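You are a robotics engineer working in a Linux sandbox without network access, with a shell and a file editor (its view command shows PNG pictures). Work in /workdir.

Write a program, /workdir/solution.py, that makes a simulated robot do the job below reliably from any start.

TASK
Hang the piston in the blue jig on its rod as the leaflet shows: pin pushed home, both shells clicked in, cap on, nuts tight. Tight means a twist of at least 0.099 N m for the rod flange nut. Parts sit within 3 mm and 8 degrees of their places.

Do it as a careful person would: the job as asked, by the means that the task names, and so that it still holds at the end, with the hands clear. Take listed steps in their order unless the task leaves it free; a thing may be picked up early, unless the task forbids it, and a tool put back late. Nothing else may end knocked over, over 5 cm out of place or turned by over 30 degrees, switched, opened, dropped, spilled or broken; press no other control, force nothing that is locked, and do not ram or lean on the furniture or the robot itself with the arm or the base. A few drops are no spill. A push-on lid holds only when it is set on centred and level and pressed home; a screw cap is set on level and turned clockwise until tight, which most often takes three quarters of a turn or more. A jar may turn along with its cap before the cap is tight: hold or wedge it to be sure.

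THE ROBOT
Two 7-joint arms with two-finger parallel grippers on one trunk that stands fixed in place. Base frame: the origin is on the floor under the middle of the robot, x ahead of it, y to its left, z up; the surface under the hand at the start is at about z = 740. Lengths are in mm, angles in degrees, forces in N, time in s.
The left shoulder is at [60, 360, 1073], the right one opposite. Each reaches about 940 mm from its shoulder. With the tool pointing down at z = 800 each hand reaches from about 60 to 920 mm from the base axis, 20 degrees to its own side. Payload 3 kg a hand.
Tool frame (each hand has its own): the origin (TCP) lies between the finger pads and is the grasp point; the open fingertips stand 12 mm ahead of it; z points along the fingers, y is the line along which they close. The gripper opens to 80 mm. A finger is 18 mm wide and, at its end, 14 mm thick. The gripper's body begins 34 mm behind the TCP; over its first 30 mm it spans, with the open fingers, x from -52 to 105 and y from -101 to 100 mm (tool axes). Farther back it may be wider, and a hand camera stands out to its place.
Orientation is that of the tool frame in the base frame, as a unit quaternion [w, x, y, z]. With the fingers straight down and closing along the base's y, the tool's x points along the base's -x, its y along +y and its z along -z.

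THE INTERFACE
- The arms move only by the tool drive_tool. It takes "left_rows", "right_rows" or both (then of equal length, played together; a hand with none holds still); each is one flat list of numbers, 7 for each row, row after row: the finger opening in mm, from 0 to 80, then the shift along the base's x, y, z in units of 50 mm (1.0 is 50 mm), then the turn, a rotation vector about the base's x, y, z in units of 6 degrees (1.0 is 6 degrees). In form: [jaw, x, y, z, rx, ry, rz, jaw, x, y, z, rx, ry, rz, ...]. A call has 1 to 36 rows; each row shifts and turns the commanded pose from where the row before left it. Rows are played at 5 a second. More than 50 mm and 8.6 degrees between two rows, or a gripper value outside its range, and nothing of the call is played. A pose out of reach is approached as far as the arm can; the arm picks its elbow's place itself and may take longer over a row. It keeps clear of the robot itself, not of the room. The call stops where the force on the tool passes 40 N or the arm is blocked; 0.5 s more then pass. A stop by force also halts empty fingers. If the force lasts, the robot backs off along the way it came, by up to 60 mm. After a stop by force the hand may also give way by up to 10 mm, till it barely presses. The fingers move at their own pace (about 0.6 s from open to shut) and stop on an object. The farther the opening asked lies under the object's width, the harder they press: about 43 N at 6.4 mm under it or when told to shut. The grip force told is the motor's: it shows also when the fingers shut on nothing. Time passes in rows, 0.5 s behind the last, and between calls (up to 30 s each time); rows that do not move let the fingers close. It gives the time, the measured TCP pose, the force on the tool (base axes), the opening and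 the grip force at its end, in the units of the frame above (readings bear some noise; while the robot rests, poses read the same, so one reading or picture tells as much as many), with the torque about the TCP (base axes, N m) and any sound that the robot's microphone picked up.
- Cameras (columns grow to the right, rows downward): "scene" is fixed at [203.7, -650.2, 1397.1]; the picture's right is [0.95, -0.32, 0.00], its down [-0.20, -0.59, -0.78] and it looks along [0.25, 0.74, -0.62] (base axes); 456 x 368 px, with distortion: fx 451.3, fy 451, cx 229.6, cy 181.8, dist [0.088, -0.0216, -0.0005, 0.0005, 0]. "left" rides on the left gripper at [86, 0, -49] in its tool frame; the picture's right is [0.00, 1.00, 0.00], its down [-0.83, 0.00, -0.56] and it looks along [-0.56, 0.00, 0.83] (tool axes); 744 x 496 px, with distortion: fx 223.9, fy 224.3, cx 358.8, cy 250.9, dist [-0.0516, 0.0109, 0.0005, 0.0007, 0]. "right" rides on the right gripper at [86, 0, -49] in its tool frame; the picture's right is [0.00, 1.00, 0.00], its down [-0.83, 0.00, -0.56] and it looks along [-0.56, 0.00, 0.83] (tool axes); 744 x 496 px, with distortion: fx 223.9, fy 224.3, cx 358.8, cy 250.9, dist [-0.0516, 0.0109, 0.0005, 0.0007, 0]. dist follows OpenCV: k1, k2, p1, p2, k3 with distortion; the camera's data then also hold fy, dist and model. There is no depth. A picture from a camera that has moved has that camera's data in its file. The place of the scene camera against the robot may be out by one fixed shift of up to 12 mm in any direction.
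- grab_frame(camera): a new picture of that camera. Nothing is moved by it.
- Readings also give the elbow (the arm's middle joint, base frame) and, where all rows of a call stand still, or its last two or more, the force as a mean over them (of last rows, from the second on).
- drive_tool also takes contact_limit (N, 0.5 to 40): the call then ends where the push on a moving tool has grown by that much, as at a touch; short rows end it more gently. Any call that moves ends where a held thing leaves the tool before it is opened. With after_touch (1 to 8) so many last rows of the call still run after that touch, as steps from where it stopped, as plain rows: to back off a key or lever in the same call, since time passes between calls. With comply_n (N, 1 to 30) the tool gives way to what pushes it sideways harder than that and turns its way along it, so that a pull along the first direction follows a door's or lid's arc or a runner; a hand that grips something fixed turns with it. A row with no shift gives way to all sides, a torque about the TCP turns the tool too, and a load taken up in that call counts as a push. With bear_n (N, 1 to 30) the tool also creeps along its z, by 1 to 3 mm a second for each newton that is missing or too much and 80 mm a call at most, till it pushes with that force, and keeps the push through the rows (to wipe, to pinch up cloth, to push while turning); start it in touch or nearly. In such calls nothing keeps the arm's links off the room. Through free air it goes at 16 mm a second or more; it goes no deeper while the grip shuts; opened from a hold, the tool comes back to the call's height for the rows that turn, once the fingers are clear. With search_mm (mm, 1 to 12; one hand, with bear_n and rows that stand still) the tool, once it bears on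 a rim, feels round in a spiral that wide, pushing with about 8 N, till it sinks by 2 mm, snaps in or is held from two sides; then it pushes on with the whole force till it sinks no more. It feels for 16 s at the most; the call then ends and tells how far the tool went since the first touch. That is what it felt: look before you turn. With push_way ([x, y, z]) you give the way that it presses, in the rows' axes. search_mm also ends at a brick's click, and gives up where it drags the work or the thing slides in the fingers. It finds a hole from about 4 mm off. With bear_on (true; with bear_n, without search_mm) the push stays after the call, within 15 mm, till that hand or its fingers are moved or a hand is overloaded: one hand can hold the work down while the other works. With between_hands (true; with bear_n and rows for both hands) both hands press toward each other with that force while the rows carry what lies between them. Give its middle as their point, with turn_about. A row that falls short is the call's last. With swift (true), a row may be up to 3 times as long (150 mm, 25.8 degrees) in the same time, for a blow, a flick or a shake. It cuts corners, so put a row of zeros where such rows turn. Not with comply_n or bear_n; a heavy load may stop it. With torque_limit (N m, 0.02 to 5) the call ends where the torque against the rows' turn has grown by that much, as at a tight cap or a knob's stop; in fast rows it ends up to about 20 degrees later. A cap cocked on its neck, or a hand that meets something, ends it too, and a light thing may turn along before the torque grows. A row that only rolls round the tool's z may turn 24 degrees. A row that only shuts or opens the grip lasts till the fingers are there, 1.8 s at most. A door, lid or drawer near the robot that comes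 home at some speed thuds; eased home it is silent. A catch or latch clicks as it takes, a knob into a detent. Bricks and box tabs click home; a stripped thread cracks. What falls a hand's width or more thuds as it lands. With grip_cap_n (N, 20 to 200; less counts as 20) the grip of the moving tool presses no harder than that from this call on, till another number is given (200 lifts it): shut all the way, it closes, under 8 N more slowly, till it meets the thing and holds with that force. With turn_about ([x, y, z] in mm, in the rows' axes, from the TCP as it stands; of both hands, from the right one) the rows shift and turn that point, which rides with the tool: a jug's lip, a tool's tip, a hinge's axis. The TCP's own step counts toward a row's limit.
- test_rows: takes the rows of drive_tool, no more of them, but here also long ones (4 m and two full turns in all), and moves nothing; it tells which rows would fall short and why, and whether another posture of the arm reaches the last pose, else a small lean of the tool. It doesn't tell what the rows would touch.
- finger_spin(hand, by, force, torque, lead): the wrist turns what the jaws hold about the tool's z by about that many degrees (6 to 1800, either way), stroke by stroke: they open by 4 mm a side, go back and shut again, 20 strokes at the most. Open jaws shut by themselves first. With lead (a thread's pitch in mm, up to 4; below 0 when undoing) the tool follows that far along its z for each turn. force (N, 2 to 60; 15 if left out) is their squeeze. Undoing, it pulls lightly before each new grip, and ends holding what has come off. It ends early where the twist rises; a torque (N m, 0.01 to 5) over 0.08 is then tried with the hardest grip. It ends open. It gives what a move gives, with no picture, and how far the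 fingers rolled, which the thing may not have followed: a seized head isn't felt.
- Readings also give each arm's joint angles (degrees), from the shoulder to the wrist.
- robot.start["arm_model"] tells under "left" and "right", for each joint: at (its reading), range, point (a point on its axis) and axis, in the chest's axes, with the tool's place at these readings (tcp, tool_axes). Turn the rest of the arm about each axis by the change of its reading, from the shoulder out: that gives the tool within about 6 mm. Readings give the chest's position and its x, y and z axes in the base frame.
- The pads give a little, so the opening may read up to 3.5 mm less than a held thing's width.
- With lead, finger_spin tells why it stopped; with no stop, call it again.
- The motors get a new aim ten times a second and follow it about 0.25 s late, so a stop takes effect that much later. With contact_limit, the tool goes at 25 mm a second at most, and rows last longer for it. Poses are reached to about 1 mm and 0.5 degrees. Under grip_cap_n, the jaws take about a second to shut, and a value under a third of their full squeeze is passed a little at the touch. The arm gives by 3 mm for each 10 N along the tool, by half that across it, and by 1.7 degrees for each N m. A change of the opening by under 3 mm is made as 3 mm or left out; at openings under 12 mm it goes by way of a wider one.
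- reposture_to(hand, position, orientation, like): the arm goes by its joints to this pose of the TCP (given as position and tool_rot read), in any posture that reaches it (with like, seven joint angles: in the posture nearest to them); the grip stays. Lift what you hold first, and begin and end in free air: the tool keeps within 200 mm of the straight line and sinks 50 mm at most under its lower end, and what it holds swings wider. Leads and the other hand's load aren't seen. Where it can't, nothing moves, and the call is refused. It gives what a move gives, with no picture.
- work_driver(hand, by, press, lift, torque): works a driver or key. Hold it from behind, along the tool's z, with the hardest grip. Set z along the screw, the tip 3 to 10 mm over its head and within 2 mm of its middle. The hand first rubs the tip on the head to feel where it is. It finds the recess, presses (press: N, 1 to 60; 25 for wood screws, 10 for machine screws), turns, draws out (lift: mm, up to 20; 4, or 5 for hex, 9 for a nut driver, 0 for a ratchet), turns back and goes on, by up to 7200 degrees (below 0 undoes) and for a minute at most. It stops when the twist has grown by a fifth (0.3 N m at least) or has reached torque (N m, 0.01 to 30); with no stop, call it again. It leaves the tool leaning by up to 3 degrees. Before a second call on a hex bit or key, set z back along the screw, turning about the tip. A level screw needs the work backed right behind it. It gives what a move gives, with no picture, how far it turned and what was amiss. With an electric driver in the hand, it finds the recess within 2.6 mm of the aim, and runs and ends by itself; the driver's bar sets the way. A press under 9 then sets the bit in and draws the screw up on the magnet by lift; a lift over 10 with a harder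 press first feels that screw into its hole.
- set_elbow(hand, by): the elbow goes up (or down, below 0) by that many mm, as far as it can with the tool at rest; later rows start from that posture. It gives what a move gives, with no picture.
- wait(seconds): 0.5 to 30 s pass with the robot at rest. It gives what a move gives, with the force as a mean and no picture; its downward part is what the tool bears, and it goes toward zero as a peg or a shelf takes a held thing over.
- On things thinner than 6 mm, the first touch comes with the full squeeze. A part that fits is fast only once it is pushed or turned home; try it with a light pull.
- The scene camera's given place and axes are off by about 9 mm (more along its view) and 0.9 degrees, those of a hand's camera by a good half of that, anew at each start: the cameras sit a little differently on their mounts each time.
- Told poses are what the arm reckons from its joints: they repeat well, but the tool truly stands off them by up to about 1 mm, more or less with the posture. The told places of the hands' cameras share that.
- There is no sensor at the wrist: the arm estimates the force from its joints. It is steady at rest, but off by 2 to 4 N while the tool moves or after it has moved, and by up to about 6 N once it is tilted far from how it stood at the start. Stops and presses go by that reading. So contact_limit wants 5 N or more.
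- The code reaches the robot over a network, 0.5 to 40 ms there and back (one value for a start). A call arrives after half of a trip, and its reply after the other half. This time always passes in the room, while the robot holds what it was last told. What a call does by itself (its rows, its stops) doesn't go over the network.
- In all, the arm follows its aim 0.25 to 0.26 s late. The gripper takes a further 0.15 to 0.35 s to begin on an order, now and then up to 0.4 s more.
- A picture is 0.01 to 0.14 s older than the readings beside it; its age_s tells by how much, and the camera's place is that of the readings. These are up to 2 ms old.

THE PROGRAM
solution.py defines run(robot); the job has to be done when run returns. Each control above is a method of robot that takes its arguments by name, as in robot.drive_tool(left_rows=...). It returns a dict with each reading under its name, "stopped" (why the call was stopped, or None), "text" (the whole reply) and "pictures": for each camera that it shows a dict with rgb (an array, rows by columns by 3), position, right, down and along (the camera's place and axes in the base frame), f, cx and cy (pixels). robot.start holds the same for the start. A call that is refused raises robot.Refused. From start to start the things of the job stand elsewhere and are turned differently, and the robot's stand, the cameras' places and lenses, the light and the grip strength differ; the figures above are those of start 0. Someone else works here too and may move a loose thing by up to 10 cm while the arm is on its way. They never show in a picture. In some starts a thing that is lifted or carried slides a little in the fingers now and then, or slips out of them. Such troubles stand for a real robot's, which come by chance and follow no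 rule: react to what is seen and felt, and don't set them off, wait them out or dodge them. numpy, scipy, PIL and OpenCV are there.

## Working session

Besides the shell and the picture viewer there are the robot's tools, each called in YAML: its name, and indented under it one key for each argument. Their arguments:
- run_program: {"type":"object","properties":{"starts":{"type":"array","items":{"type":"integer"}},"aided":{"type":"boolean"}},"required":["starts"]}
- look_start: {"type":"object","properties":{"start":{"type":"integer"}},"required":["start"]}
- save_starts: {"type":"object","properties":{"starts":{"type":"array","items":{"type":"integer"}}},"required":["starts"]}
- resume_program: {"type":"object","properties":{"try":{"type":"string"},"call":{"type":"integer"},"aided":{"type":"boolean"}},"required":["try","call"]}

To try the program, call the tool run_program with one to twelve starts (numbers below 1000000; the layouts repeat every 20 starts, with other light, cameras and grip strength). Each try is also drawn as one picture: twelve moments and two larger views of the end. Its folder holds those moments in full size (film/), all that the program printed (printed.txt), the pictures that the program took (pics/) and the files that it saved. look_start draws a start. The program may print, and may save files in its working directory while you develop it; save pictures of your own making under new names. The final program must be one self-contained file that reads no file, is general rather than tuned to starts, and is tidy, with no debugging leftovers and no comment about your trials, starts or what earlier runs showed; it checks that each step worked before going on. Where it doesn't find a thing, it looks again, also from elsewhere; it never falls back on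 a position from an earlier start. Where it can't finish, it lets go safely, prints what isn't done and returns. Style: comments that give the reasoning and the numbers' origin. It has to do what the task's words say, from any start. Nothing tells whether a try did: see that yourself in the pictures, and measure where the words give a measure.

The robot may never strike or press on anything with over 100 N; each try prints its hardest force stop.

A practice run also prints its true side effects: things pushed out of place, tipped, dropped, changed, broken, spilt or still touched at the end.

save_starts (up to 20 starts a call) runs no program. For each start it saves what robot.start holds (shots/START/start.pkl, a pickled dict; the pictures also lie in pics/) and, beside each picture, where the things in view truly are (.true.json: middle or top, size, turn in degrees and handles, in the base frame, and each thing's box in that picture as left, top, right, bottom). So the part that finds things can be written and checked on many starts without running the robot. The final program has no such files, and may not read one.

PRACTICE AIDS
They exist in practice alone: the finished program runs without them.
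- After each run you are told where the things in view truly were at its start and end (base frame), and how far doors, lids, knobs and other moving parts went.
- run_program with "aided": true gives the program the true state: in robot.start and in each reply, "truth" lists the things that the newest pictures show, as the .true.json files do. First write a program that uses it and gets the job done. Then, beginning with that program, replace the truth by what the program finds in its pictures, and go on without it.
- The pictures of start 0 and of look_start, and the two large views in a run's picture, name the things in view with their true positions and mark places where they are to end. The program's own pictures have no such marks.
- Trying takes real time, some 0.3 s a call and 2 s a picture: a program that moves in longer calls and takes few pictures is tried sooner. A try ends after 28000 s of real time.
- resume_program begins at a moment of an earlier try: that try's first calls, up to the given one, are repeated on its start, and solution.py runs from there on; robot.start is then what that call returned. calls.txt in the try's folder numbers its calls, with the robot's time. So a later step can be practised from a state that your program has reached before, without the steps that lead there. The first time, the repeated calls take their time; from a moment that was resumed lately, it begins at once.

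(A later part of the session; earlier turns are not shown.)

```bash
cd /workdir && cat src/d_vision.py
```

```text
# ---------------------------------------------------------------------------------------------
# Pictures, and fitting the solids' edges to them
# ---------------------------------------------------------------------------------------------


class Body:
    """A pose to be fitted, with the solid that shows it.

    The prior says how far it is expected from where it starts: three shifts and three turns in
    the axes `frame`, about the point `pivot` of the solid. With no prior it stays as it is.
    A held body's pose is in the tool's frame.
    """

    def __init__(self, solid, T, prior=None, frame=np.eye(3), pivot=(0, 0, 0), held=False):
        self.solid, self.T, self.home, self.held = solid, T.copy(), T.copy(), held
        self.prior = None if prior is None else np.array(prior, float)
        self.frame, self.pivot = frame[:3, :3], np.array(pivot, float)
        self.score, self.seen = 0.0, 0

    def placed(self, view):
        return view.tool @ self.T if self.held else self.T

    def again(self, prior=None):
        """A copy to be fitted anew from where this one has got to."""
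        prior = self.prior if prior is None else prior
        return Body(self.solid, self.T, prior, self.frame, self.pivot, self.held)

    def offset(self):
        moved = apply(self.T, self.pivot) - apply(self.home, self.pivot)
        return np.r_[moved @ self.frame, turn_of(self.T @ inv(self.home)) @ self.frame]

    def step(self, d):
        centre = apply(self.T, self.pivot)
        change = pose(centre + self.frame @ d[:3], turn(self.frame @ d[3:])) @ pose(-centre)
        self.T = change @ self.T


class View:
    """One picture of a hand camera. The mount (a Body) holds that camera's error."""

    def __init__(self, picture, tool, opening, mount):
        axes = np.array([picture[k] for k in ("right", "down", "along")], float).T
        self.told = pose(picture["position"], squared(axes))
        self.tool, self.opening, self.mount = tool, opening, mount
        self.focal = np.array([picture["f"], picture.get("fy", picture["f"])])
        self.middle = np.array([picture["cx"], picture["cy"]])
        self.dist = np.array(picture.get("dist", np.zeros(5)), float)
        rgb = picture["rgb"].astype(np.float32)
        # A common brightness, so that one scale of edge strength serves every exposure.
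        self.rgb = cv2.GaussianBlur(rgb * (125 / max(np.percentile(rgb, 75), 30)), (0, 0), 0.6)
        self.size = np.array(rgb.shape[1::-1])
        self.hand = Body(hand_solid(opening), np.eye(4), held=True)
        # Each pixel's edge as a vector at twice its angle: the two sides of a thin wall add up,
        # and speckles cancel. Its length goes from 0 for grain (slope 1) to 1 (slope over 10).
        gx, gy = (cv2.Sobel(self.rgb, cv2.CV_32F, *d, scale=1 / 8) for d in ((1, 0), (0, 1)))
        doubled = np.dstack([(gx * gx - gy * gy).sum(2), 2 * (gx * gy).sum(2)])
        self.edges = doubled / (norm(doubled) + 25)[..., None]

    @property
    def camera(self):
        return self.told @ self.mount.T

    def pixels(self, X):
        """Where points in the camera's frame appear."""
        z = np.maximum(X[..., 2], 1e-3)
        x, y = np.clip(X[..., 0] / z, -3, 3), np.clip(X[..., 1] / z, -3, 3)
        k1, k2, p1, p2, k3 = self.dist
        r = x * x + y * y
        g = 1 + r * (k1 + r * (k2 + r * k3))
        bent = np.stack([x * g + 2 * p1 * x * y + p2 * (r + 2 * x * x),
                         y * g + p1 * (r + 2 * y * y) + 2 * p2 * x * y], -1)
        return bent * self.focal + self.middle

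    def project(self, P):
        return self.pixels(apply(inv(self.camera), P))

    def inside(self, uv, margin=5):
        return ((uv > margin) & (uv < self.size - 1 - margin)).all(-1)

    def sample(self, uv, image=None):
        u, v = (np.atleast_2d(uv[..., k]).astype(np.float32) for k in (0, 1))
        return cv2.remap(self.rgb if image is None else image, u, v, cv2.INTER_LINEAR)

    def shows(self, P, screens):
        """Which of the points (base frame) are in the picture and behind none of the screens."""
        keep = self.inside(self.project(P))
        for screen in screens:
            i, back = np.flatnonzero(keep), inv(screen.placed(self))
            keep[i] = ~screen.solid.hides(apply(back, P[i]), apply(back, self.camera[:3, 3]))
        return keep

    def uncovered(self, screens):
        """An image that is 1 where the picture shows none of the screens, and 0 where it does."""
        mask = np.ones(self.rgb.shape[:2], np.uint8)
        share = np.arange(4)[:, None] / 4      # the lens bends long edges, so they are cut up
        for screen in screens:
            to_camera = inv(self.camera) @ screen.placed(self)
            for faces in (f for p in screen.solid.prisms if not p.floor for f in p.faces()):
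                X = apply(to_camera, faces)
                X = X[X[..., 2].min(1) > 5, :, None]
                for face in self.pixels(X + share * (np.roll(X, -1, 1) - X)):
                    cv2.fillPoly(mask, [face.reshape(-1, 2).round().astype(np.int32)], 0)
        return cv2.erode(mask, np.ones((5, 5), np.uint8), borderValue=0).astype(np.float32)

    def edge_near(self, uv, normal, reach):
        """Offset along the normal and strength of the likeliest edge within reach pixels."""
        at = np.arange(-reach - 1, reach + 1.01, 0.5)
        line = uv[:, None] + at[:, None] * normal[:, None]
        aside = (normal[:, ::-1] * (1, -1))[:, None]
        profile = sum(self.sample(line + k * aside) for k in (-1, 0, 1)) / 3
        slope = norm(profile[:, 2:] - profile[:, :-2])
        left, mid, right = slope[:, :-2], slope[:, 1:-1], slope[:, 2:]
        merit = ((mid > left) & (mid >= right)) * np.sqrt(mid) * np.exp(-(at[2:-2] / reach) ** 2)
        best = np.arange(len(uv)), merit.argmax(1)
        a, b, c = left[best], mid[best], right[best]
        offset = at[2:-2][best[1]] + 0.25 * (a - c) / np.minimum(a - 2 * b + c, -1e-6)
        return np.clip(offset, -reach, reach), b * (merit[best] > 0)


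def edge_points(body, view, others, spacing=1.8):
    """Points of the body's edges that the view should show: own place, pixel and normal there."""
    T, solid = body.placed(view), body.solid
    eye = apply(inv(T), view.camera[:3, 3])
    P, along = solid.outline(eye, spacing * norm(eye - solid.middle) / view.focal[0])
    screens = [b for b in others if b is not body] + [view.hand] * bool(solid.prisms)
    keep = view.shows(apply(T, P), screens)
    P, along = P[keep], along[keep]
    uv = view.project(apply(T, P))
    return P, uv, unit(view.project(apply(T, P + 0.1 * along)) - uv)[:, ::-1] * (1, -1)


def match_edges(body, view, others, reach):
    """Edge points of the body, the picture's edges nearest to them, normals and weights."""
    P, uv, normal = edge_points(body, view, others)
    if len(P) < 3:
        return None
    offset, strength = view.edge_near(uv, normal, reach)
    nx, ny = normal.T
    found = uv + normal * offset[:, None]
    ours = unit(view.sample(found, view.edges)[0])
    parallel = np.clip(ours[:, 0] * (nx * nx - ny * ny) + ours[:, 1] * 2 * nx * ny, 0, 1)
    # Grain gives slopes of about 2 a pixel; from 14 on an edge counts in full.
    return P, found, normal, np.clip((strength - 2.5) / 11.5, 0, 1) * np.sqrt(parallel)


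def fit(bodies, views, reaches=(5, 3, 2, 1.5), screens=(), mounts=()):
    """Move the bodies (and camera mounts) till their edges lie on the pictures' edges.

    Leaves in each body how many of its edge points were in view, and its score: the share of
    them that found an edge within a pixel. Returns the first body.
    """
    free = [b for b in (*bodies, *mounts) if b.prior is not None]
    slot = {id(b): slice(6 * k, 6 * k + 6) for k, b in enumerate(free)}
    for reach in reaches:
        matches = [(b, v, m) for b in bodies for v in views
                   for m in [match_edges(b, v, (*bodies, *screens), reach)] if m]
        for _ in range(3):
            H, g = np.zeros((6 * len(free),) * 2), np.zeros(6 * len(free))
            for b in bodies:
                b.score, b.seen = 0.0, 0
            for b, v, (P, uv, normal, weight) in matches:
                T, camera = b.placed(v), v.camera
                W = apply(T, P)
                X = apply(inv(camera), W)
                now = v.pixels(X)
                miss = ((now - uv) * normal).sum(1)
                slope = np.stack([((v.pixels(X + d) - now) * normal).sum(1)
                                  for d in np.eye(3) * 0.05], 1) / 0.05
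                b.score += float((weight * np.exp(-(miss / 0.9) ** 2)).sum())
                b.seen += len(P)
                J = np.zeros((len(P), len(g)))
                if id(b) in slot:
                    world = slope @ camera[:3, :3].T
                    axes = v.tool[:3, :3] @ b.frame if b.held else b.frame
                    lever = np.radians(np.cross(W - apply(T, b.pivot), world))
                    J[:, slot[id(b)]] = np.c_[world @ axes, lever @ axes]
                if id(v.mount) in slot:
                    axes = v.mount.T[:3, :3].T
                    lever = np.radians(np.cross(X, slope))
                    J[:, slot[id(v.mount)]] = -np.c_[slope @ axes, lever @ axes]
                # Neighbouring points err together, so each counts as if good to a pixel only.
                w = weight / (1 + (miss / (0.3 * reach)) ** 2)
                H += (J.T * w) @ J
                g += J.T @ (w * miss)
            for b in free:
                s = slot[id(b)]
                H[s, s] += np.diag(b.prior ** -2)
                g[s] += b.offset() / b.prior ** 2
            change = np.linalg.solve(H, -g)
            for b in free:
                b.step(change[slot[id(b)]])
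    for b in bodies:
        b.score /= max(b.seen, 1)
    return bodies[0]


def hemisphere(count):
    """Evenly spread directions with z >= 0 (a golden spiral)."""
    z, a = (np.arange(count) + 0.5) / count, np.arange(count) * 2.39996
    return np.c_[np.sqrt(1 - z * z) * np.cos(a), np.sqrt(1 - z * z) * np.sin(a), z]


class Search:
    """Looks for one solid in a patch of the room (centre, half sizes in x and y).

    The pictures' edges are carried into level grids. An edge that truly lies at a grid's height
    falls on the same cells from all sides, so the solid is found by sliding its edge points
    over these grids.
    """

    # Edge directions are rounded to these: level ones every 15 degrees, and sloping ones.
    DIRECTIONS = np.vstack([np.c_[arc(1, 0, 165, 12), np.zeros(12)], hemisphere(36)[8:]])

    def __init__(self, solid, views, centre, half, cell, screens=()):
        self.solid, self.views, self.cell, self.layers, self.tensors = solid, views, cell, {}, {}
        self.shape = (2 * np.array(half) / cell).astype(int) + 1
        self.grid = np.stack([*np.indices(self.shape) * cell, np.zeros(self.shape)], -1)
        self.grid += np.asarray(centre, float) - (*half, 0)
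        self.margin = int(norm(solid.a - solid.middle).max() / cell) + 2
        self.images = []
        for view in views:
            # Edges are widened to half a cell, or they would fall between the cells.
            blur = 0.45 * cell * view.focal[0] / norm(view.camera[:3, 3] - centre)
            clear = view.uncovered([*screens, view.hand])
            edges = cv2.GaussianBlur(view.edges * clear[..., None], (0, 0), blur)
            self.images.append(np.dstack([edges, clear]))

    def tensor(self, level):
        """Q for each cell, such that d Q d says how well an edge along d is seen there."""
        if level not in self.tensors:
            total, count = 0, 0
            for view, image in zip(self.views, self.images):
                X = apply(inv(view.camera) @ shift(0, 0, level * self.cell), self.grid)
                X = X.astype(np.float32)
                c, s, clear = np.moveaxis(view.sample(view.pixels(X), image), -1, 0)
                x, y = (X[..., k] / np.maximum(X[..., 2], 1) for k in (0, 1))
                # Near pictures count more: they show finer detail.
                weight = (X[..., 2] > 20) / (1 + (X * X).sum(-1) / 350 ** 2)
                c, s = (k * weight / np.sqrt(1 + x * x + y * y) for k in (c, s))
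                xz, yz, zz = c * x + s * y, s * x - c * y, c * (y * y - x * x) - 2 * s * x * y
                R = view.camera[:3, :3].astype(np.float32)
                total += np.stack([-c, -s, xz, -s, c, yz, xz, yz, zz], -1) @ np.kron(R, R).T
                count += weight * clear
            # A place that hardly any picture shows gets little evidence.
            self.tensors[level] = total / (count + 0.1 * len(self.views))[..., None]
        return self.tensors[level]

    def layer(self, level, k):
        if (level, k) not in self.layers:
            d = self.DIRECTIONS[k]
            seen = self.tensor(level) @ np.outer(d, d).ravel().astype(np.float32)
            self.layers[level, k] = np.pad(seen, self.margin)
        return self.layers[level, k]

    def places(self, rest, yaws, count=3, lifts=(0,), points=70):
        """The best (strength, pose) with the solid lying as in `rest`, or `lifts` cells higher."""
        rest = shift(*-apply(rest, self.solid.middle)[:2], 0) @ rest
        # The template holds what is seen from above and from four sides, 30 degrees off.
        eyes = apply(inv(rest), np.vstack([[0, 0, 400], np.c_[circle(200, n=4), [350] * 4]]))
        step = 10 * len(self.solid.outline(eyes[1], 2.0)[0]) / points
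        P, along = map(np.vstack, zip(*[self.solid.outline(eye, step, (k + 0.5) / 5)
                                        for k, eye in enumerate(eyes)]))
        best, which = np.full(self.shape, -99, np.float32), np.zeros(self.shape, int)
        poses, (w, h) = [], self.shape
        for yaw in yaws:
            T = rz(yaw) @ rest
            cells = np.round(apply(T, P) / self.cell).astype(int) + (self.margin, self.margin, 0)
            kinds = np.abs(along @ T[:3, :3].T @ self.DIRECTIONS.T).argmax(1)
            for lift in lifts:
                score = np.zeros(self.shape, np.float32)
                for (i, j, level), k in zip(cells.tolist(), kinds.tolist()):
                    score += self.layer(level + lift, k)[i:i + w, j:j + h]
                np.putmask(which, score > best, len(poses))
                np.maximum(best, score, out=best)
                poses.append(shift(0, 0, lift * self.cell) @ T)
        peaks = np.argwhere(best == ndimage.maximum_filter(best, 7))
        peaks = peaks[np.argsort(-best[tuple(peaks.T)])[:count]]
        return [(float(best[i, j]) / len(P), pose(self.grid[i, j]) @ poses[which[i, j]])
                for i, j in peaks]


def mount_from_pads(view):
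    """The camera's shift on its mount (up to 20 mm) under which the finger pads lie on edges."""
    to_camera = inv(view.told) @ view.tool
    P, along = pad_solid(view.opening).outline(inv(to_camera)[:3, 3], 2.0)
    X = apply(to_camera, P)
    tx, ty = unit(view.pixels(apply(to_camera, P + 0.1 * along)) - view.pixels(X)).T
    wanted = np.c_[ty * ty - tx * tx, -2 * tx * ty]
    edges = cv2.GaussianBlur(view.edges, (0, 0), 0.8)
    across = np.arange(-16, 17)
    shifts = np.stack(np.meshgrid(across, across, np.arange(-20, 21, 1.5)), -1).reshape(-1, 3)
    merit = (view.sample(view.pixels(X - shifts[:, None]), edges) * wanted).sum((1, 2))
    return pose(shifts[merit.argmax()])


def warmth(shell, views, screens):
    """How much redder than blue a shell's faces look: copper 0.25 to 0.4, silver under 0.1."""
    wall = np.vstack([arc(r, -160, -20, 9) for r in (SADDLE, LINING)])
    P = apply(shell.T, np.c_[np.zeros(len(wall)), wall])
    seen = [v.sample(v.project(P))[0][v.shows(P, [shell, v.hand, *screens])] for v in views]
    rgb = np.vstack(seen)
    return float(np.median((rgb[:, 0] - rgb[:, 2]) / (rgb.sum(1) + 20))) if len(rgb) else 0.0
```

```bash
cd /workdir && for f in dev/common.py dev/lib1.py dev/mk.sh dev/show.py dev/t_find.py dev/t_parts.py dev/t_kind.py dev/e5.py; do echo "#### $f"; cat $f; done
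```

```text
#### dev/common.py
import sys,pickle,glob,json,time,os
G={}
def build(*extra):
    fs=sorted(glob.glob('/workdir/src/*.py'))
    return ''.join(open(f).read() for f in fs)
for f in sorted(glob.glob('/workdir/src/*.py')): exec(compile(open(f).read(),f,'exec'),globals())
np.set_printoptions(suppress=True,precision=2,linewidth=170)
def newmount(): return Body(None,np.eye(4),[6,6,6,.7,.7,.7])
def loadview(d,n,mounts):
    p=pickle.load(open(f'{d}/{n}.pkl','rb')); h=p['hand']; q=p['poses'][h+'_tool_rot']
    v=View(p,pose(p['poses'][h+'_position'],Rotation.from_quat([*q[1:],q[0]]).as_matrix()),p['poses'][h+'_width'],mounts[h]); v.n=n; v.raw=p['rgb']; return v
def truth(s):
    T={}
    for c in ['scene','right','left']:
        for t in json.load(open(f'/workdir/shots/{s%20}/pics/000_{c}.true.json'))['things']: T.setdefault((t['name'],tuple(t['centre'])),t)
    return list(T.values())
def draw(items,cols=3,size=(500,400),out='/workdir/dev/v.png',gain=1.3,maxs=7):
    # items: (view, bodies[, title])
    ims=[]
    for it in items:
        v,bs=it[:2]
        uvs=[edge_points(b,v,bs,2.0)[1] for b in bs]
        uv=np.vstack([u for u in uvs]+[np.zeros((0,2))])
        if len(uv)==0: uv=np.array([[0,0],v.size])
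        c=(uv.max(0)+uv.min(0))/2; s=min(maxs,(np.array(size)/((uv.max(0)-uv.min(0))*1.15+10)).min())
        M=np.array([[-s,0,size[0]/2+s*c[0]],[0,-s,size[1]/2+s*c[1]]])
        im=cv2.warpAffine(np.clip(v.rgb[:,:,::-1]*gain,0,255).astype(np.uint8),M,size,flags=cv2.INTER_CUBIC)
        for u,col in zip(uvs,[(0,255,0),(0,0,255),(255,255,0),(255,0,255),(0,255,255)]*5):
            for q in u@M[:,:2].T+M[:,2]: cv2.rectangle(im,(int(round(q[0])),int(round(q[1]))),(int(round(q[0]))+(s>3),int(round(q[1]))+(s>3)),col,-1)
        cv2.putText(im,str(it[2]) if len(it)>2 else getattr(v,'n',''),(4,14),0,0.5,(0,255,255)); ims.append(im)
    while len(ims)%cols: ims.append(ims[0]*0)
    cv2.imwrite(out,np.vstack([np.hstack(ims[i:i+cols]) for i in range(0,len(ims),cols)]))
#### dev/lib1.py

import pickle
LOG=open('log.txt','w')
def log(*a): print(*a,file=LOG,flush=True)
DOWN=ry(180)
def flat(rows): return [float(x) for r in rows for x in r]
class Bot:
    def __init__(s,robot):
        s.r=robot; s.last=robot.start; s.jaw={h:min(80,robot.start[h+'_width']) for h in('left','right')}
        s.aim={h:s.T(h) for h in('left','right')}
        s.ch={h:Chain(ARM[h],shift(0,0,1073)) for h in('left','right')}
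    def T(s,h):
        q=s.last[h+'_tool_rot']; return pose(s.last[h+'_position'],Rotation.from_quat([*q[1:],q[0]]).as_matrix())
    def n(s): return ''
    def q(s,h): return np.array(s.last[h+'_joint angles'])
    def say(s,h,tag,G=None):
        T=s.T(h); ex={k:v for k,v in s.last.items() if not k.startswith(('left','right','chest','text','pictures','stopped','truth','time','stops so'))}
        log(s.n(),tag,h[0],np.round(T[:3,3],1).tolist(),'' if G is None else 'err %s %.1f'%((T[:3,3]-G[:3,3]).round(1).tolist(),gap(T,G)[1]),'F',s.last[h+'_wrist_force'],'M',s.last[h+'_ft_torque'],'w',s.last[h+'_width'],s.last[h+'_grasp_force'],'J',s.q(h).round().astype(int).tolist(),'t',s.last['time'],(s.last['stopped'] or '')[:60],ex or '')
        if 'truth' in s.last: s.tr=s.last['truth']
    def move(s,h,G,jaw=None,step=30,tn=8,tag='mv',hold=0,**kw):
        T=s.aim[h]
        if jaw is not None: s.jaw[h]=jaw
        d=G[:3,3]-T[:3,3]; w=turn_of(G@inv(T)); n=max(1,int(np.ceil(max(norm(d)/step,norm(w)/tn))))
        rows=[[s.jaw[h],*(d/n/50),*(w/n/6)]]*n+[[s.jaw[h],0,0,0,0,0,0]]*hold
        for i in range(0,len(rows),36):
            s.last=s.r.drive_tool(**{h+'_rows':flat(rows[i:i+36])},**kw)
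            if s.last['stopped']: break
        s.aim[h]=s.T(h) if s.last['stopped'] else G
        s.say(h,tag,G)
        if not s.last['stopped'] and gap(s.T(h),G)[0]>1.6 and norm(s.last[h+'_wrist_force'])<7: s.aim[h]=s.T(h)
        return s.last
    def fine(s,h,G,tag='fine',**kw):
        s.move(h,G,tag=tag,**kw)
        for k in range(3):
            d,a=gap(s.T(h),G)
            if d<0.9 and a<0.4 or s.last['stopped']: break
            s.aim[h]=s.T(h); s.move(h,G,tag=' corr')
        return s.last
    def raw(s,h,rows,tag='raw',**kw):
        s.last=s.r.drive_tool(**{h+'_rows':flat(rows)},**kw); s.say(h,tag); s.aim[h]=s.T(h); s.note(); return s.last
    def note(s):
        x=[l for l in s.last['text'].split('\n') if not l.startswith(('left_','right_','chest','time'))]
        if x: log('   TEXT',' | '.join(x)[:600])
    def things(s,*names,cam='scene'):
        r=s.r.grab_frame(camera=cam)
        for t in r.get('truth',[]):
            if any(t['name'].endswith(n) for n in names): log('   TRUE',t['name'],t['centre'],t['yaw'],t['tilt'],t['foot_top_z'],{k:v for k,v in t.items() if k not in('name','centre','yaw','tilt','foot_top_z','size','box')})
    def by(s,h,d,**kw): return s.move(h,shift(*d)@s.aim[h],**kw)
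    def grip(s,h,jaw,n=1,**kw):
        s.jaw[h]=jaw; s.last=s.r.drive_tool(**{h+'_rows':[jaw,0,0,0,0,0,0]*n},**kw); s.say(h,'grip'); return s.last
    def ik(s,h,G):
        c=s.ch[h]; seeds=np.array([[a,10,b,120,e,50,f] for a,b in((0,0),(40,-30),(-20,40)) for e in(-70,0,70) for f in(-130,-45,50)],float)
        q,ok=c.inverse(np.tile(G,(len(seeds),1,1)),seeds); k=np.where(ok,c.strain(q)[0]+0.002*np.abs(q-s.q(h)).sum(1),99)
        return q[k.argmin()],k.min()
    def go(s,h,G,tag='go'):
        q,k=s.ik(h,G); r=Rotation.from_matrix(G[:3,:3]).as_quat()
        s.last=s.r.reposture_to(hand=h,position=G[:3,3].tolist(),orientation=[r[3],*r[:3]],like=q.tolist()); s.aim[h]=G; s.say(h,tag+' '+str(q.round().astype(int).tolist())+' %.2f'%k,G)
    def snap(s,name,h):
        p=s.r.grab_frame(camera=h)['pictures'][h]
        p['poses']={k:s.last[k] for k in s.last if k.endswith(('position','tool_rot','width'))}; p['hand']=h
        pickle.dump(p,open(name+'.pkl','wb'))
def viewpose(t,R,d): return pose(np.array(t,float)-R[:3,:3]@(np.array([86,0,-49])+d*np.array([-0.5635,0,0.8261])),R)
ARM={'left': {'at': [7.12, -14.75, 8.48, 138.85, 2.6, 55.73, 13.84], 'range': [[-164.0, 164.0], [-99.0, 99.0], [-164.0, 164.0], [6.0, 174.0], [-164.0, 164.0], [-33.0, 179.0], [-209.0, 119.0]], 'point': [[60.0, 360.0, 0.0], [60.0, 360.0, 0.0], [-19.8, 370.0, 305.6], [57.0, 348.1, 326.4], [409.3, 257.4, 178.5], [409.3, 257.4, 178.5], [494.8, 236.3, 71.5]], 'axis': [[0.0, 0.0, -1.0], [0.1239, 0.9923, 0.0], [0.2527, -0.0315, -0.967], [0.264, 0.9638, 0.0375], [-0.8027, 0.198, 0.5625], [0.2394, 0.9709, 0.0], [-0.0006, 0.0002, 1.0]], 'slides': [False, False, False, False, False, False, False], 'tcp': [494.9, 236.3, -28.5], 'tool_axes': [[-1.0, 0.0001, -0.0006], [0.0001, 1.0, -0.0002], [0.0006, -0.0002, -1.0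]]}, 'right': {'at': [13.81, 12.11, 4.13, 111.53, -1.03, 56.37, 18.41], 'range': [[-164.0, 164.0], [-99.0, 99.0], [-164.0, 164.0], [6.0, 174.0], [-164.0, 164.0], [-33.0, 179.0], [-209.0, 119.0]], 'point': [[60.0, -360.0, 0.0], [60.0, -360.0, 0.0], [124.4, -344.2, 309.0], [201.1, -319.2, 291.7], [548.3, -205.1, 147.8], [548.3, -205.1, 147.8], [631.8, -177.3, 40.9]], 'axis': [[0.0, 0.0, 1.0], [-0.2387, 0.9711, 0.0], [0.2038, 0.0501, 0.9777], [-0.3064, 0.9518, 0.0151], [0.7902, 0.2632, -0.5535], [-0.3159, 0.9488, 0.0002], [0.0002, 0.0003, -1.0]], 'slides': [False, False, False, False, False, False, False], 'tcp': [631.9, -177.3, -59.1], 'tool_axes': [[-1.0, -0.0001, -0.0002], [-0.0001, 1.0, 0.0003], [0.0002, 0.0003, -1.0]]}}
#### dev/mk.sh
#!/bin/bash
cd /workdir; cat src/a_geom.py src/b_models.py src/c_kin.py src/d_vision.py dev/lib1.py "$@" > solution.py
#### dev/show.py
import sys,pickle,cv2,numpy as np
# usage: show.py dir scale x0,x1,y0,y1 cols names...
d=sys.argv[1]; sc=float(sys.argv[2]); x0,x1,y0,y1=map(int,sys.argv[3].split(',')); cols=int(sys.argv[4])
ims=[]
for n in sys.argv[5:]:
    if n.endswith('.png'): im=cv2.imread(f'{d}/{n}')
    else: im=pickle.load(open(f'{d}/{n}.pkl','rb'))['rgb'][:,:,::-1]
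    im=cv2.resize(np.ascontiguousarray(im[y0:y1,x0:x1][::-1,::-1]),None,fx=sc,fy=sc,interpolation=cv2.INTER_CUBIC)
    cv2.putText(im,n,(4,16),0,0.5,(0,255,255),1); ims.append(im)
while len(ims)%cols: ims.append(ims[0]*0)
cv2.imwrite('/workdir/dev/v.png',np.vstack([np.hstack(ims[i:i+cols]) for i in range(0,len(ims),cols)]))
#### dev/t_find.py
from common import *
cal=pickle.load(open('dev/cal0.pkl','rb'))
def padcal(views):
    m=views[0].mount; v=views[0]
    # pad search in the tool frame
    best=None
    pads=pad_solid(v.opening); P,al=pads.outline(np.array([86,0,-49.]),2.0)
    g=np.stack(np.meshgrid(*[np.arange(-16,16.1,1)]*2,np.arange(-20,21,1.5),indexing='ij'),-1).reshape(-1,3)
    tc=inv(v.told)@v.tool; X=apply(tc,P); n=unit(v.pixels(apply(tc,P+.1*al))-v.pixels(X))[:,::-1]*(1,-1)
    E=cv2.GaussianBlur(np.mean([w.edges for w in views],0),(0,0),.8)
    sc=np.concatenate([(v.sample(v.pixels(X-gg[:,None]),E)*np.c_[n[:,0]**2-n[:,1]**2,2*n[:,0]*n[:,1]]).sum((1,2)) for gg in np.array_split(g,4)])/len(P)
    return g[sc.argmax()],sc.max()
for s in (0,1,2,3,4,5,7,8,11,12):
    d=f'runs/006_start{s}'; M={h:newmount() for h in('left','right')}
    P=[t for t in truth(s) if t['name']=='new piston'][0]['centre']
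    V={h:[loadview(d,h[0]+str(i),M) for i in range(5)] for h in M}
    t=time.time()
    for h in M:
        g,sc=padcal(V[h][:1]); print(s,h[0],g,round(sc,2),cal[s,h][0][:3,3],end=' | '); M[h].T=pose(g)
    print('%.1fs'%(time.time()-t)); t=time.time()
    first=loadview(d,'first',M)
    ev=Evidence([first],(600,0,740),(330,330),3.0)
    both=Solid(*JIG.prisms)
    r=ev.search(JIG,np.eye(4),range(-20,21,4),points=150)
    print('   jig',[(round(a,2),(T[:3,3]-[P[0],P[1],740]).round(1)[:2],turn_of(T)[2].round()) for a,T in r],'%.1fs'%(time.time()-t))
    for h in M:
        jig=Body(JIG,r[0][1],[10,10,2,.1,.1,3]); pis=Body(PISTON,jig.T@shift(0,0,43)); pads=Body(pad_solid(80),np.eye(4),[.3]*3+[.1]*3,held=True)
        fit([jig,pads],V[h],(6,4,3),screens=[pis],mounts=[M[h]])
        pis=Body(PISTON,jig.T@shift(0,0,43),[1,1,1,.1,.1,2])
        fit([jig,pis,pads],V[h],(3,2,1.5),mounts=[M[h]])
        print('   ',h[0],M[h].offset(),'jig',jig.T[:3,3]-[P[0],P[1],740],turn_of(jig.T)[2].round(2),'pis',pis.offset()[[0,1,2,5]],'pad',pads.offset()[:3],'%.2f %.2f %.2f'%(jig.score,pis.score,pads.score))
        cal[s,h]=(M[h].T,jig.T)
pickle.dump(cal,open('dev/cal1.pkl','wb'))
#### dev/t_parts.py
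from common import *
cal=pickle.load(open('dev/cal1.pkl','rb'))
def grounded(solid,R): return shift(0,0,-apply(R,solid.skin)[:,2].min())@R
LEVEL=[4,4,.4,.3,.3,10]
def colour(b,views,scr):
    out=[]
    P=np.c_[np.zeros(18),np.vstack([arc(SADDLE,-160,-20,9),arc(LINING,-160,-20,9)])]
    for v in views:
        W=apply(b.T,P); k=v.shows(W,[b,v.hand,*scr])
        if k.any():
            c=v.sample(v.project(W[k]))[0]; out+=list((c[:,0]-c[:,2])/(c.sum(1)+20))
    return np.median(out) if out else 0
for s in map(int,sys.argv[1:]):
    d=f'runs/006_start{s}'; M={h:newmount() for h in('left','right')}
    for h in M: M[h].T=cal[s,h][0]
    J=cal[s,'left'][1].copy(); J[2,3]=740
    V=[loadview(d,h[0]+str(i),M) for i in range(5) for h in M]
    scr=[Body(JIG,J),Body(PISTON,J@shift(0,0,43))]
    TR=truth(s); t=time.time(); print('START',s)
    def rep(name,bs,tn,extra=''):
        tt=np.array([t['centre'] for t in TR if t['name'].endswith(tn)]+[[0,0,0]])
        def err(b):
            W=apply(b.T,b.solid.skin); c=apply(b.T,(b.solid.skin.min(0)+b.solid.skin.max(0))/2); return norm(tt[:,:2]-c[:2]).min()
        print('  %-7s'%name,' '.join('[%.2f>%.2f e%.0f%s]'%(b.s0,b.score,err(b),getattr(b,'x','')) for b in bs),'%.1fs'%(time.time()-t))
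    def find(ev,solid,rest,yaws,count,prior=LEVEL,reaches=(4,2.5,1.5),**k):
        out=[]
        for sc,T in ev.search(solid,rest,yaws,count,**k):
            b=fit([Body(solid,T,prior,pivot=solid.a.mean(0))],V,reaches,screens=scr); b.s0=sc; out.append(b)
        return sorted(out,key=lambda b:-b.score)
    ev=Evidence([loadview(d,'first',M)]+V,J[:3,3]+(180,0,0),(150,200),4.0,scr)
    bs=find(ev,LEAFLET,np.eye(4),range(-30,31,2),3,reaches=(5,3,2)); rep('leaflet',bs,'leaflet'); scr.append(bs[0]); print('        ',(inv(J)@bs[0].T)[:2,3],turn_of(bs[0].T)[2])
    ev=Evidence(V,J[:3,3]+(-20,-100,0),(260,440),2.5,scr)
    bs=find(ev,TRAY,np.eye(4),range(0,180,4),3); rep('tray',bs,'tray'); scr.append(bs[0])
    bs=find(ev,BOARD,np.eye(4),range(0,360,3),3,points=90); rep('board',bs,'board'); board=bs[0]
    bs=find(ev,ROD,grounded(ROD,ry(90)),range(0,360,3),3,points=90); rep('rod',bs,'connecting rod'); scr.append(bs[0])
    ev=Evidence(V,J[:3,3]+(-20,-50,0),(260,360),1.5,scr)
    bs=find(ev,CAP,grounded(CAP,rx(180)),range(0,180,4),3); rep('cap',bs,'rod cap'); cap=bs[0]
    bs=find(ev,PIN,shift(0,0,17),range(0,180,5),3); rep('pin',bs,'wrist pin'); pin=bs[0]
    scr+=[cap,pin]
    ev=Evidence(V,J[:3,3]+(-20,-50,0),(260,360),1.5,scr)
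    bs=find(ev,SHELL,grounded(SHELL,ry(90)),range(0,360,8),5)
    for b in bs: b.x=' c%.2f'%colour(b,V,scr)
    rep('shell',bs,'shell')
    bs=find(ev,NUT,np.eye(4),(0,20,40),5); rep('nut',bs,'nut')
#### dev/t_kind.py
import time; t=time.time()
from common import *
print(time.time()-t)
for n in('ROD','PIN','SHELL','CAP','NUT'):
    k=globals()[n+'_KIND']; r=k.route(np.where(k.final,0,np.inf))
    print(n,k.grips.shape,'moves',r.moves,'takes',[int(t.any(1).sum()) for t in k.takes],'leaves',np.isfinite(k.leaves).sum(1),'next',[len(r.tools[i]) for i in r.tools],len(k.tilts))
k=CAP_KIND; print(k.route(home=(0,np.eye(4)[None],18)).moves)
for k in (SHELL_KIND,NUT_KIND,PIN_KIND):
  print(np.array([t.any(1) for t in k.takes]).astype(int)); print(k.leaves)
#### dev/e5.py
def campose(p,yaw,tilt):
    R=rz(yaw)@ry(tilt)@DOWN
    return pose(np.array(p,float)-R[:3,:3]@[86,0,-49],R)
def run(robot):
    b=Bot(robot)
    b.ch={h:Chain(robot.start['arm_model'][h],shift(0,0,1073)) for h in('left','right')}
    P=[t for t in robot.start['truth'] if t['name']=='new piston'][0]['centre']; x,y=P[:2]
    park={'left':shift(380,380,1080)@DOWN,'right':shift(380,-380,1080)@DOWN}
    b.move('right',park['right'],step=45)
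    b.move('left',campose([520,80,1170],0,20),step=45); b.snap('first','left')
    for h,s in(('left',1),('right',-1)):
        o=0 if s>0 else -60
        for n,(dx,dy,z,yaw,tilt) in enumerate([(-110,50,1020,0,20),(-110,200,1020,0,20),(20,210,1020,-60,20),(20,70,1030,-110,25),(-20,110,1020,-30,0)]):
            b.move(h,campose([x+dx,y+s*dy+o,z],s*yaw,tilt),step=45); b.snap(f'{h[0]}{n}',h)
        if s>0: b.move(h,park[h],step=45)
```

```bash
cd /workdir && for f in dev/e9.py dev/e10.py dev/e11.py dev/e12.py dev/e13.py dev/e14.py dev/e15.py dev/e16.py dev/e17.py; do echo "#### $f"; cat $f; done; ls runs; ls runs/015*
```

```text
#### dev/e9.py
J=shift(500,0,783)
def push(b):
    h='right'
    b.grip(h,28)
    b.by(h,(-30,0,0))
    b.things('pin','rod','piston',cam=h)
    b.snap('q0',h)
    b.grip(h,0)
    G=J@shift(-13.3,0,6.9)@ry(180-27)
    b.move(h,shift(-52,0,0)@G)
    b.move(h,shift(-24,0,0)@G,contact_limit=8,step=2); b.note()
    b.things('pin','rod','piston',cam=h)
    b.move(h,shift(-20,0,0)@G,contact_limit=25,step=1); b.note()
    b.things('pin','rod','piston',cam=h)
    b.snap('q1',h)
    b.by(h,(-15,0,0))
    b.things('pin','rod','piston',cam=h)
    b.snap('q2',h)
    b.grip(h,60)
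    b.snap('q3',h)
    b.by(h,(-20,0,25))
    b.snap('q4',h)
def run(robot):
    b=Bot(robot); b.jaw['left']=32; b.jaw['right']=0
    push(b)
#### dev/e10.py
J=shift(500,0,783)
def tip(b,h,S,W,name):
    # S: shell on edge (x down); W: work spot x,y,yaw
    G=shift(-10,0,-3)@ry(90)@rz(180)
    if (S@G)[0,0]>0.3: G=G@rz(180)
    b.move(h,shift(0,0,200)@S@G,jaw=58)
    b.move(h,shift(0,0,20)@S@G)
    b.snap(name+'0',h)
    b.move(h,S@G,contact_limit=8)
    b.grip(h,0)
    b.by(h,(0,0,40))
    b.snap(name+'1',h)
    S=shift(W[0],W[1],749)@rz(W[2])@ry(90)
    b.move(h,shift(0,0,40)@S@G)
    b.move(h,shift(0,0,0.5)@S@G,contact_limit=8)
    b.grip(h,54)
    G=shift(-13,0,-1)@ry(90+48)
    b.move(h,S@G)
    b.things('shell',cam=h)
    b.grip(h,0)
    b.snap(name+'2',h)
    b.by(h,(0,0,25))
    S=shift(W[0],W[1],762.5)@rz(W[2])@ry(16)
    b.move(h,shift(0,0,15)@S@G)
    b.snap(name+'3',h)
    b.things('shell',cam=h)
    b.move(h,shift(0,0,1.5)@S@G,contact_limit=6,step=3)
    b.things('shell',cam=h)
    b.grip(h,54)
    for i in range(4): b.things('shell',cam=h); b.last=b.r.wait(seconds=0.5)
    b.move(h,shift(W[0],W[1],830)@rz(W[2])@DOWN)
    b.snap(name+'4',h)
    b.things('shell',cam=h)
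def run(robot):
    b=Bot(robot); b.jaw['left']=32; b.jaw['right']=60
    b.by('right',(-20,-60,120)); b.go('right',shift(450,-280,980)@DOWN)
    tip(b,'right',shift(577.4,-310.7,749)@rz(-54.8)@ry(90),(440,-270,0),'c')
#### dev/e11.py
J=shift(500.5,0,783)
BIG=J@shift(0,0,112)
def lay(b,h,S,D,name,side=1,flip=0):
    G=shift(0,side*21.4,8.2)@rz(90+flip)@DOWN
    b.move(h,shift(0,0,25)@S@G,jaw=34)
    b.snap(name+'0',h)
    b.move(h,S@G,contact_limit=8)
    b.things('copper bearing shell',cam=h)
    b.grip(h,0)
    b.things('copper bearing shell',cam=h)
    b.by(h,(0,0,40))
    b.snap(name+'1',h)
    b.by(h,(0,0,170))
    b.move(h,shift(0,0,90)@D@G)
    b.fine(h,shift(0,0,30)@D@G)
    b.snap(name+'2',h)
    b.things('copper bearing shell',cam=h)
    b.move(h,shift(0,0,3)@D@G,contact_limit=6,step=3)
    b.things('copper bearing shell','rod',cam=h)
    b.snap(name+'3',h)
    b.grip(h,24)
    b.things('copper bearing shell','rod',cam=h)
    b.by(h,(0,0,45))
    b.snap(name+'4',h)
    b.things('copper bearing shell','rod',cam=h)
def run(robot):
    b=Bot(robot); b.jaw['left']=32; b.jaw['right']=54; h='right'
    b.go(h,shift(440,-260,900)@rz(90)@DOWN)
    lay(b,'right',shift(433,-274.3,762.1)@rx(11),BIG,'c')
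    b.by(h,(0,0,50))
    G=BIG@ry(180+45)@shift(8.75,0,-12.2)
    b.move(h,shift(0,0,80)@G,jaw=0)
    b.move(h,shift(0,0,0)@G)
    b.snap('c5',h)
    for f in (6,12,20,30,38):
        b.move(h,shift(0,0,-30)@G,contact_limit=f,step=2); b.note()
        b.things('copper bearing shell','rod',cam=h)
    b.by(h,(0,0,30))
    b.snap('c6',h)
    b.things('copper bearing shell','rod',cam=h)
#### dev/e12.py
J=shift(500.5,0,783)
BIG=J@shift(0,0,112)
def run(robot):
    b=Bot(robot); b.jaw['left']=32; b.jaw['right']=0
    b.by('right',(0,0,100)); b.go('right',shift(400,-380,1080)@DOWN)
    h='left'; N='silver bearing shell'
    S=shift(344.7,33.1,749)@rz(-78.6)@ry(90)
    G=shift(-13,0,-1)@ry(90+48)
    b.grip(h,58)
    b.go(h,shift(0,0,200)@S@G)
    b.move(h,shift(0,0,20)@S@G)
    b.move(h,S@G,contact_limit=8)
    b.grip(h,0)
    b.by(h,(0,0,30))
    S=shift(400,160,762.5)@rz(-90)@ry(16)
    b.by(h,(55,127,0))
    b.move(h,shift(0,0,15)@S@G)
    b.move(h,shift(0,0,1.5)@S@G,contact_limit=6,step=3)
    b.grip(h,54)
    b.by(h,(0,0,40))
    b.snap('s0',h)
    r=robot.grab_frame(camera=h)
    t=[t for t in r['truth'] if t['name']==N][0]; log(t)
    c=t['centre']; sg=np.sign(c[0]-400)
    S=shift(400+sg*4.3,c[1],762.1)@rz(-90)@rx(-11*sg)
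    C=shift(593.6,77.9,768)@rz(-42.4)
    G=shift(0,-sg*21.4,8.2)@rz(90)@DOWN
    if sg>0: G=G@rz(0)
    b.go(h,shift(0,0,140)@S@G)
    b.move(h,shift(0,0,25)@S@G,jaw=34)
    b.snap('s1',h)
    b.move(h,S@G,contact_limit=8)
    b.grip(h,0)
    b.by(h,(0,0,210))
    D=C if (C@G)[0,0]>0 else C@rz(180)
    b.go(h,shift(0,0,200)@D@G)
    b.move(h,shift(0,0,30)@D@G)
    b.snap('s2',h)
    b.things(N,'cap',cam=h)
    b.move(h,shift(0,0,4)@D@G,contact_limit=6,step=3)
    b.things(N,'cap',cam=h)
    b.grip(h,24)
    b.by(h,(0,0,15))
    b.things(N,'cap',cam=h)
    b.snap('s3',h)
    G=D@shift(0,0,12.2)@rz(90)@DOWN
    b.move(h,shift(0,0,10)@G,jaw=0)
    b.move(h,shift(0,0,-10)@G)
    for f in (6,20,26,32,38):
        b.move(h,shift(0,0,-35)@G,contact_limit=f,step=2); b.note()
        b.things(N,'cap',cam=h)
        if b.last.get('heard'): break
    b.by(h,(0,0,40))
    b.snap('s4',h)
#### dev/e13.py
def run(robot):
    b=Bot(robot); b.jaw['left']=34; b.jaw['right']=0
    h='left'; N='silver bearing shell'
    S=shift(404.3,161,762.1)@rz(-90)@rx(-11)
    for d in (12,9,6,4):
        G=shift(0,-20.5,12.2-d)@rz(90)@DOWN
        b.move(h,shift(0,0,25)@S@G,jaw=34)
        b.move(h,S@G,contact_limit=8)
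        b.grip(h,0)
        b.things(N,cam=h)
        b.by(h,(0,0,150),step=40)
        b.things(N,cam=h)
        b.by(h,(0,100,0),step=40); b.by(h,(0,-100,0),step=40)
        b.last=robot.wait(seconds=8)
        b.things(N,cam=h)
        b.snap('d%d'%d,h)
        b.move(h,shift(0,0,1)@S@G)
        b.grip(h,34)
        b.things(N,cam=h)
#### dev/e14.py
J=shift(500.5,0,783)
BIG=J@shift(0,0,112)
def run(robot):
    b=Bot(robot); b.jaw['left']=34; b.jaw['right']=0
    h='left'; N='silver bearing shell'
    S=shift(341,165.5,762.1)@rz(104)
    G=shift(0,0,-9.3)@rz(-90)@DOWN
    b.by(h,(0,0,50))
    b.move(h,shift(0,0,30)@S@G,jaw=34)
    b.move(h,S@G,contact_limit=6)
    b.grip(h,0)
    b.things(N,cam=h)
    b.snap('s0',h)
    b.by(h,(0,0,210))
    b.things(N,cam=h)
    C=shift(593.3,77.9,768)@rz(-42.4)
    D=C if (C@G)[0,0]>0 else C@rz(180)
    b.go(h,shift(0,0,220)@D@G)
    b.move(h,shift(0,0,30)@D@G)
    b.snap('s2',h)
    b.things(N,'cap',cam=h)
    b.move(h,shift(0,0,2)@D@G,contact_limit=6,step=3)
    b.things(N,'cap',cam=h)
    b.grip(h,24)
    b.by(h,(0,0,25))
    b.things(N,'cap',cam=h)
    b.snap('s3',h)
    G=D@shift(0,0,12.2)@rz(-90)@DOWN
    b.move(h,shift(0,0,10)@G,jaw=0)
    b.move(h,shift(0,0,-10)@G)
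    for f in (6,20,26,32,38):
        b.move(h,shift(0,0,-35)@G,contact_limit=f,step=2); b.note()
        b.things(N,'cap',cam=h)
        if b.last.get('heard'): break
    b.by(h,(0,0,40))
    b.snap('s4',h)
    # cap to the work spot
    b.grip(h,40)
    G=shift(0,-26,4)@rz(-90)@DOWN
    b.move(h,shift(0,0,30)@D@G); b.move(h,D@G,contact_limit=8); b.grip(h,0); b.by(h,(0,0,30)); b.things(N,'cap',cam=h)
    b.by(h,(0,150,0))
    W=shift(480,230,768)@rz(90)
    b.move(h,shift(0,0,30)@W@G)
    b.move(h,shift(0,0,0.3)@W@G,contact_limit=6); b.grip(h,30); b.things(N,'cap',cam=h)
    # first quarter turn: the lug at local -y is at world +x
    G=shift(0,-28,-3)@rx(48)@rz(-90)@DOWN
    b.move(h,W@G); b.grip(h,0); b.snap('f0',h)
    b.by(h,(0,0,50))
    W2=shift(480,230,778.5)@rz(90)@rx(-90)
    b.move(h,shift(0,0,15)@W2@G); b.things(N,'cap',cam=h)
    b.move(h,shift(0,0,-1)@W2@G,contact_limit=6,step=3); b.grip(h,32); b.things(N,'cap',cam=h)
    G2=shift(0,-28,-14)@rx(138)@rz(-90)@DOWN
    b.move(h,W2@G2); b.things(N,'cap',cam=h); b.snap('f1',h); b.grip(h,0); b.by(h,(0,0,60)); b.things(N,'cap',cam=h)
    b.by(h,(0,0,160))
    F=BIG@rx(180)
    log(F@G2,F@rz(180)@G2)
    for F in (F,F@rz(180)):
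        if (F@G2)[1,3]>0: break
    b.go(h,shift(0,60,100)@F@G2)
    b.fine(h,shift(0,0,45)@F@G2); b.snap('f2',h); b.things(N,'cap','rod',cam=h)
    b.move(h,shift(0,0,-3)@F@G2,contact_limit=8,step=3); b.things(N,'cap','rod',cam=h); b.snap('f3',h)
#### dev/e15.py
J=shift(500.7,0,783)
BIG=J@shift(0,0,112)
def run(robot):
    b=Bot(robot); b.jaw['left']=0; b.jaw['right']=0
    h='left'
    b.grip(h,34); b.move(h,b.aim[h]@shift(0,0,-50)); b.things('cap','rod',cam=h); b.by(h,(0,60,60)); b.go(h,shift(400,380,1080)@DOWN)
    h='right'
    for (x,y,a),sy in (((453,-159,-2),-30),((326,-141,-19),30)):
        G=shift(x,y,755.2)@rz(a)@DOWN
        b.grip(h,30)
        b.go(h,shift(0,0,220)@G)
        b.move(h,shift(0,0,20)@G); b.move(h,G,contact_limit=8); b.grip(h,0)
        b.snap('n0_%d'%sy,h)
        b.by(h,(0,0,220))
        D=BIG@shift(0,sy,38.5+15.2)@DOWN
        b.move(h,shift(0,0,25)@D)
        b.fine(h,shift(0,0,6)@D); b.snap('n1_%d'%sy,h); b.things('nut',cam=h)
        b.move(h,shift(0,0,-14)@D,contact_limit=6,step=2); b.things('nut',cam=h); b.snap('n2_%d'%sy,h)
        for k in range(4):
            try: b.last=robot.finger_spin(hand=h,by=720 if k else 180,torque=0.13,lead=1.25)
            except Exception as e: log(e); break
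            b.say(h,'spin'); b.note(); b.things('nut','rod','piston',cam=h); b.snap('n%d_%d'%(k+3,sy),h)
        b.aim[h]=b.T(h); b.jaw[h]=30
        b.by(h,(0,0,60))
#### dev/e16.py
def run(robot):
    b=Bot(robot); h='right'
    b.things('nut','rod','piston',cam=h)
    for tq in (0.10,0.13,0.16,0.2,0.25,0.3,0.4,0.6,1.0):
        try: b.last=robot.finger_spin(hand=h,by=120,torque=tq,lead=1.25)
        except Exception as e: log(e); break
        b.say(h,'spin %.2f'%tq); b.things('nut','rod',cam=h)
#### dev/e17.py
def run(robot):
    b=Bot(robot)
    log(robot.start.keys()); 
    t=robot.test_rows(left_rows=[80,0,0,-1,0,0,0]*3); log({k:v for k,v in t.items() if k!='pictures'})
    t=robot.test_rows(left_rows=[80,12,0,-1,0,0,0]*2); log({k:v for k,v in t.items() if k!='pictures'})
    q0=b.q('right')
    G=shift(380,-100,960)@rz(150)@ry(40)@DOWN
    b.go('right',G); log(b.last['text'])
    pickle.dump((q0,b.q('right')),open('q.pkl','wb'))
002_start0
003_start0
004_start0
005_start0
006_start0
006_start1
006_start11
006_start12
006_start2
006_start3
006_start4
006_start5
006_start6
006_start7
006_start8
006_start9
007_start0
008_start0
009_start0
010_start0
011_start0
012_start0
013_start0
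014_start0
015_start0
016_start0
017_start0
018_start0
calls.txt
f0.pkl
f1.pkl
f2.pkl
f3.pkl
film
film.png
log.txt
pics
printed.txt
s0.pkl
s2.pkl
s3.pkl
s4.pkl
solution.py
```

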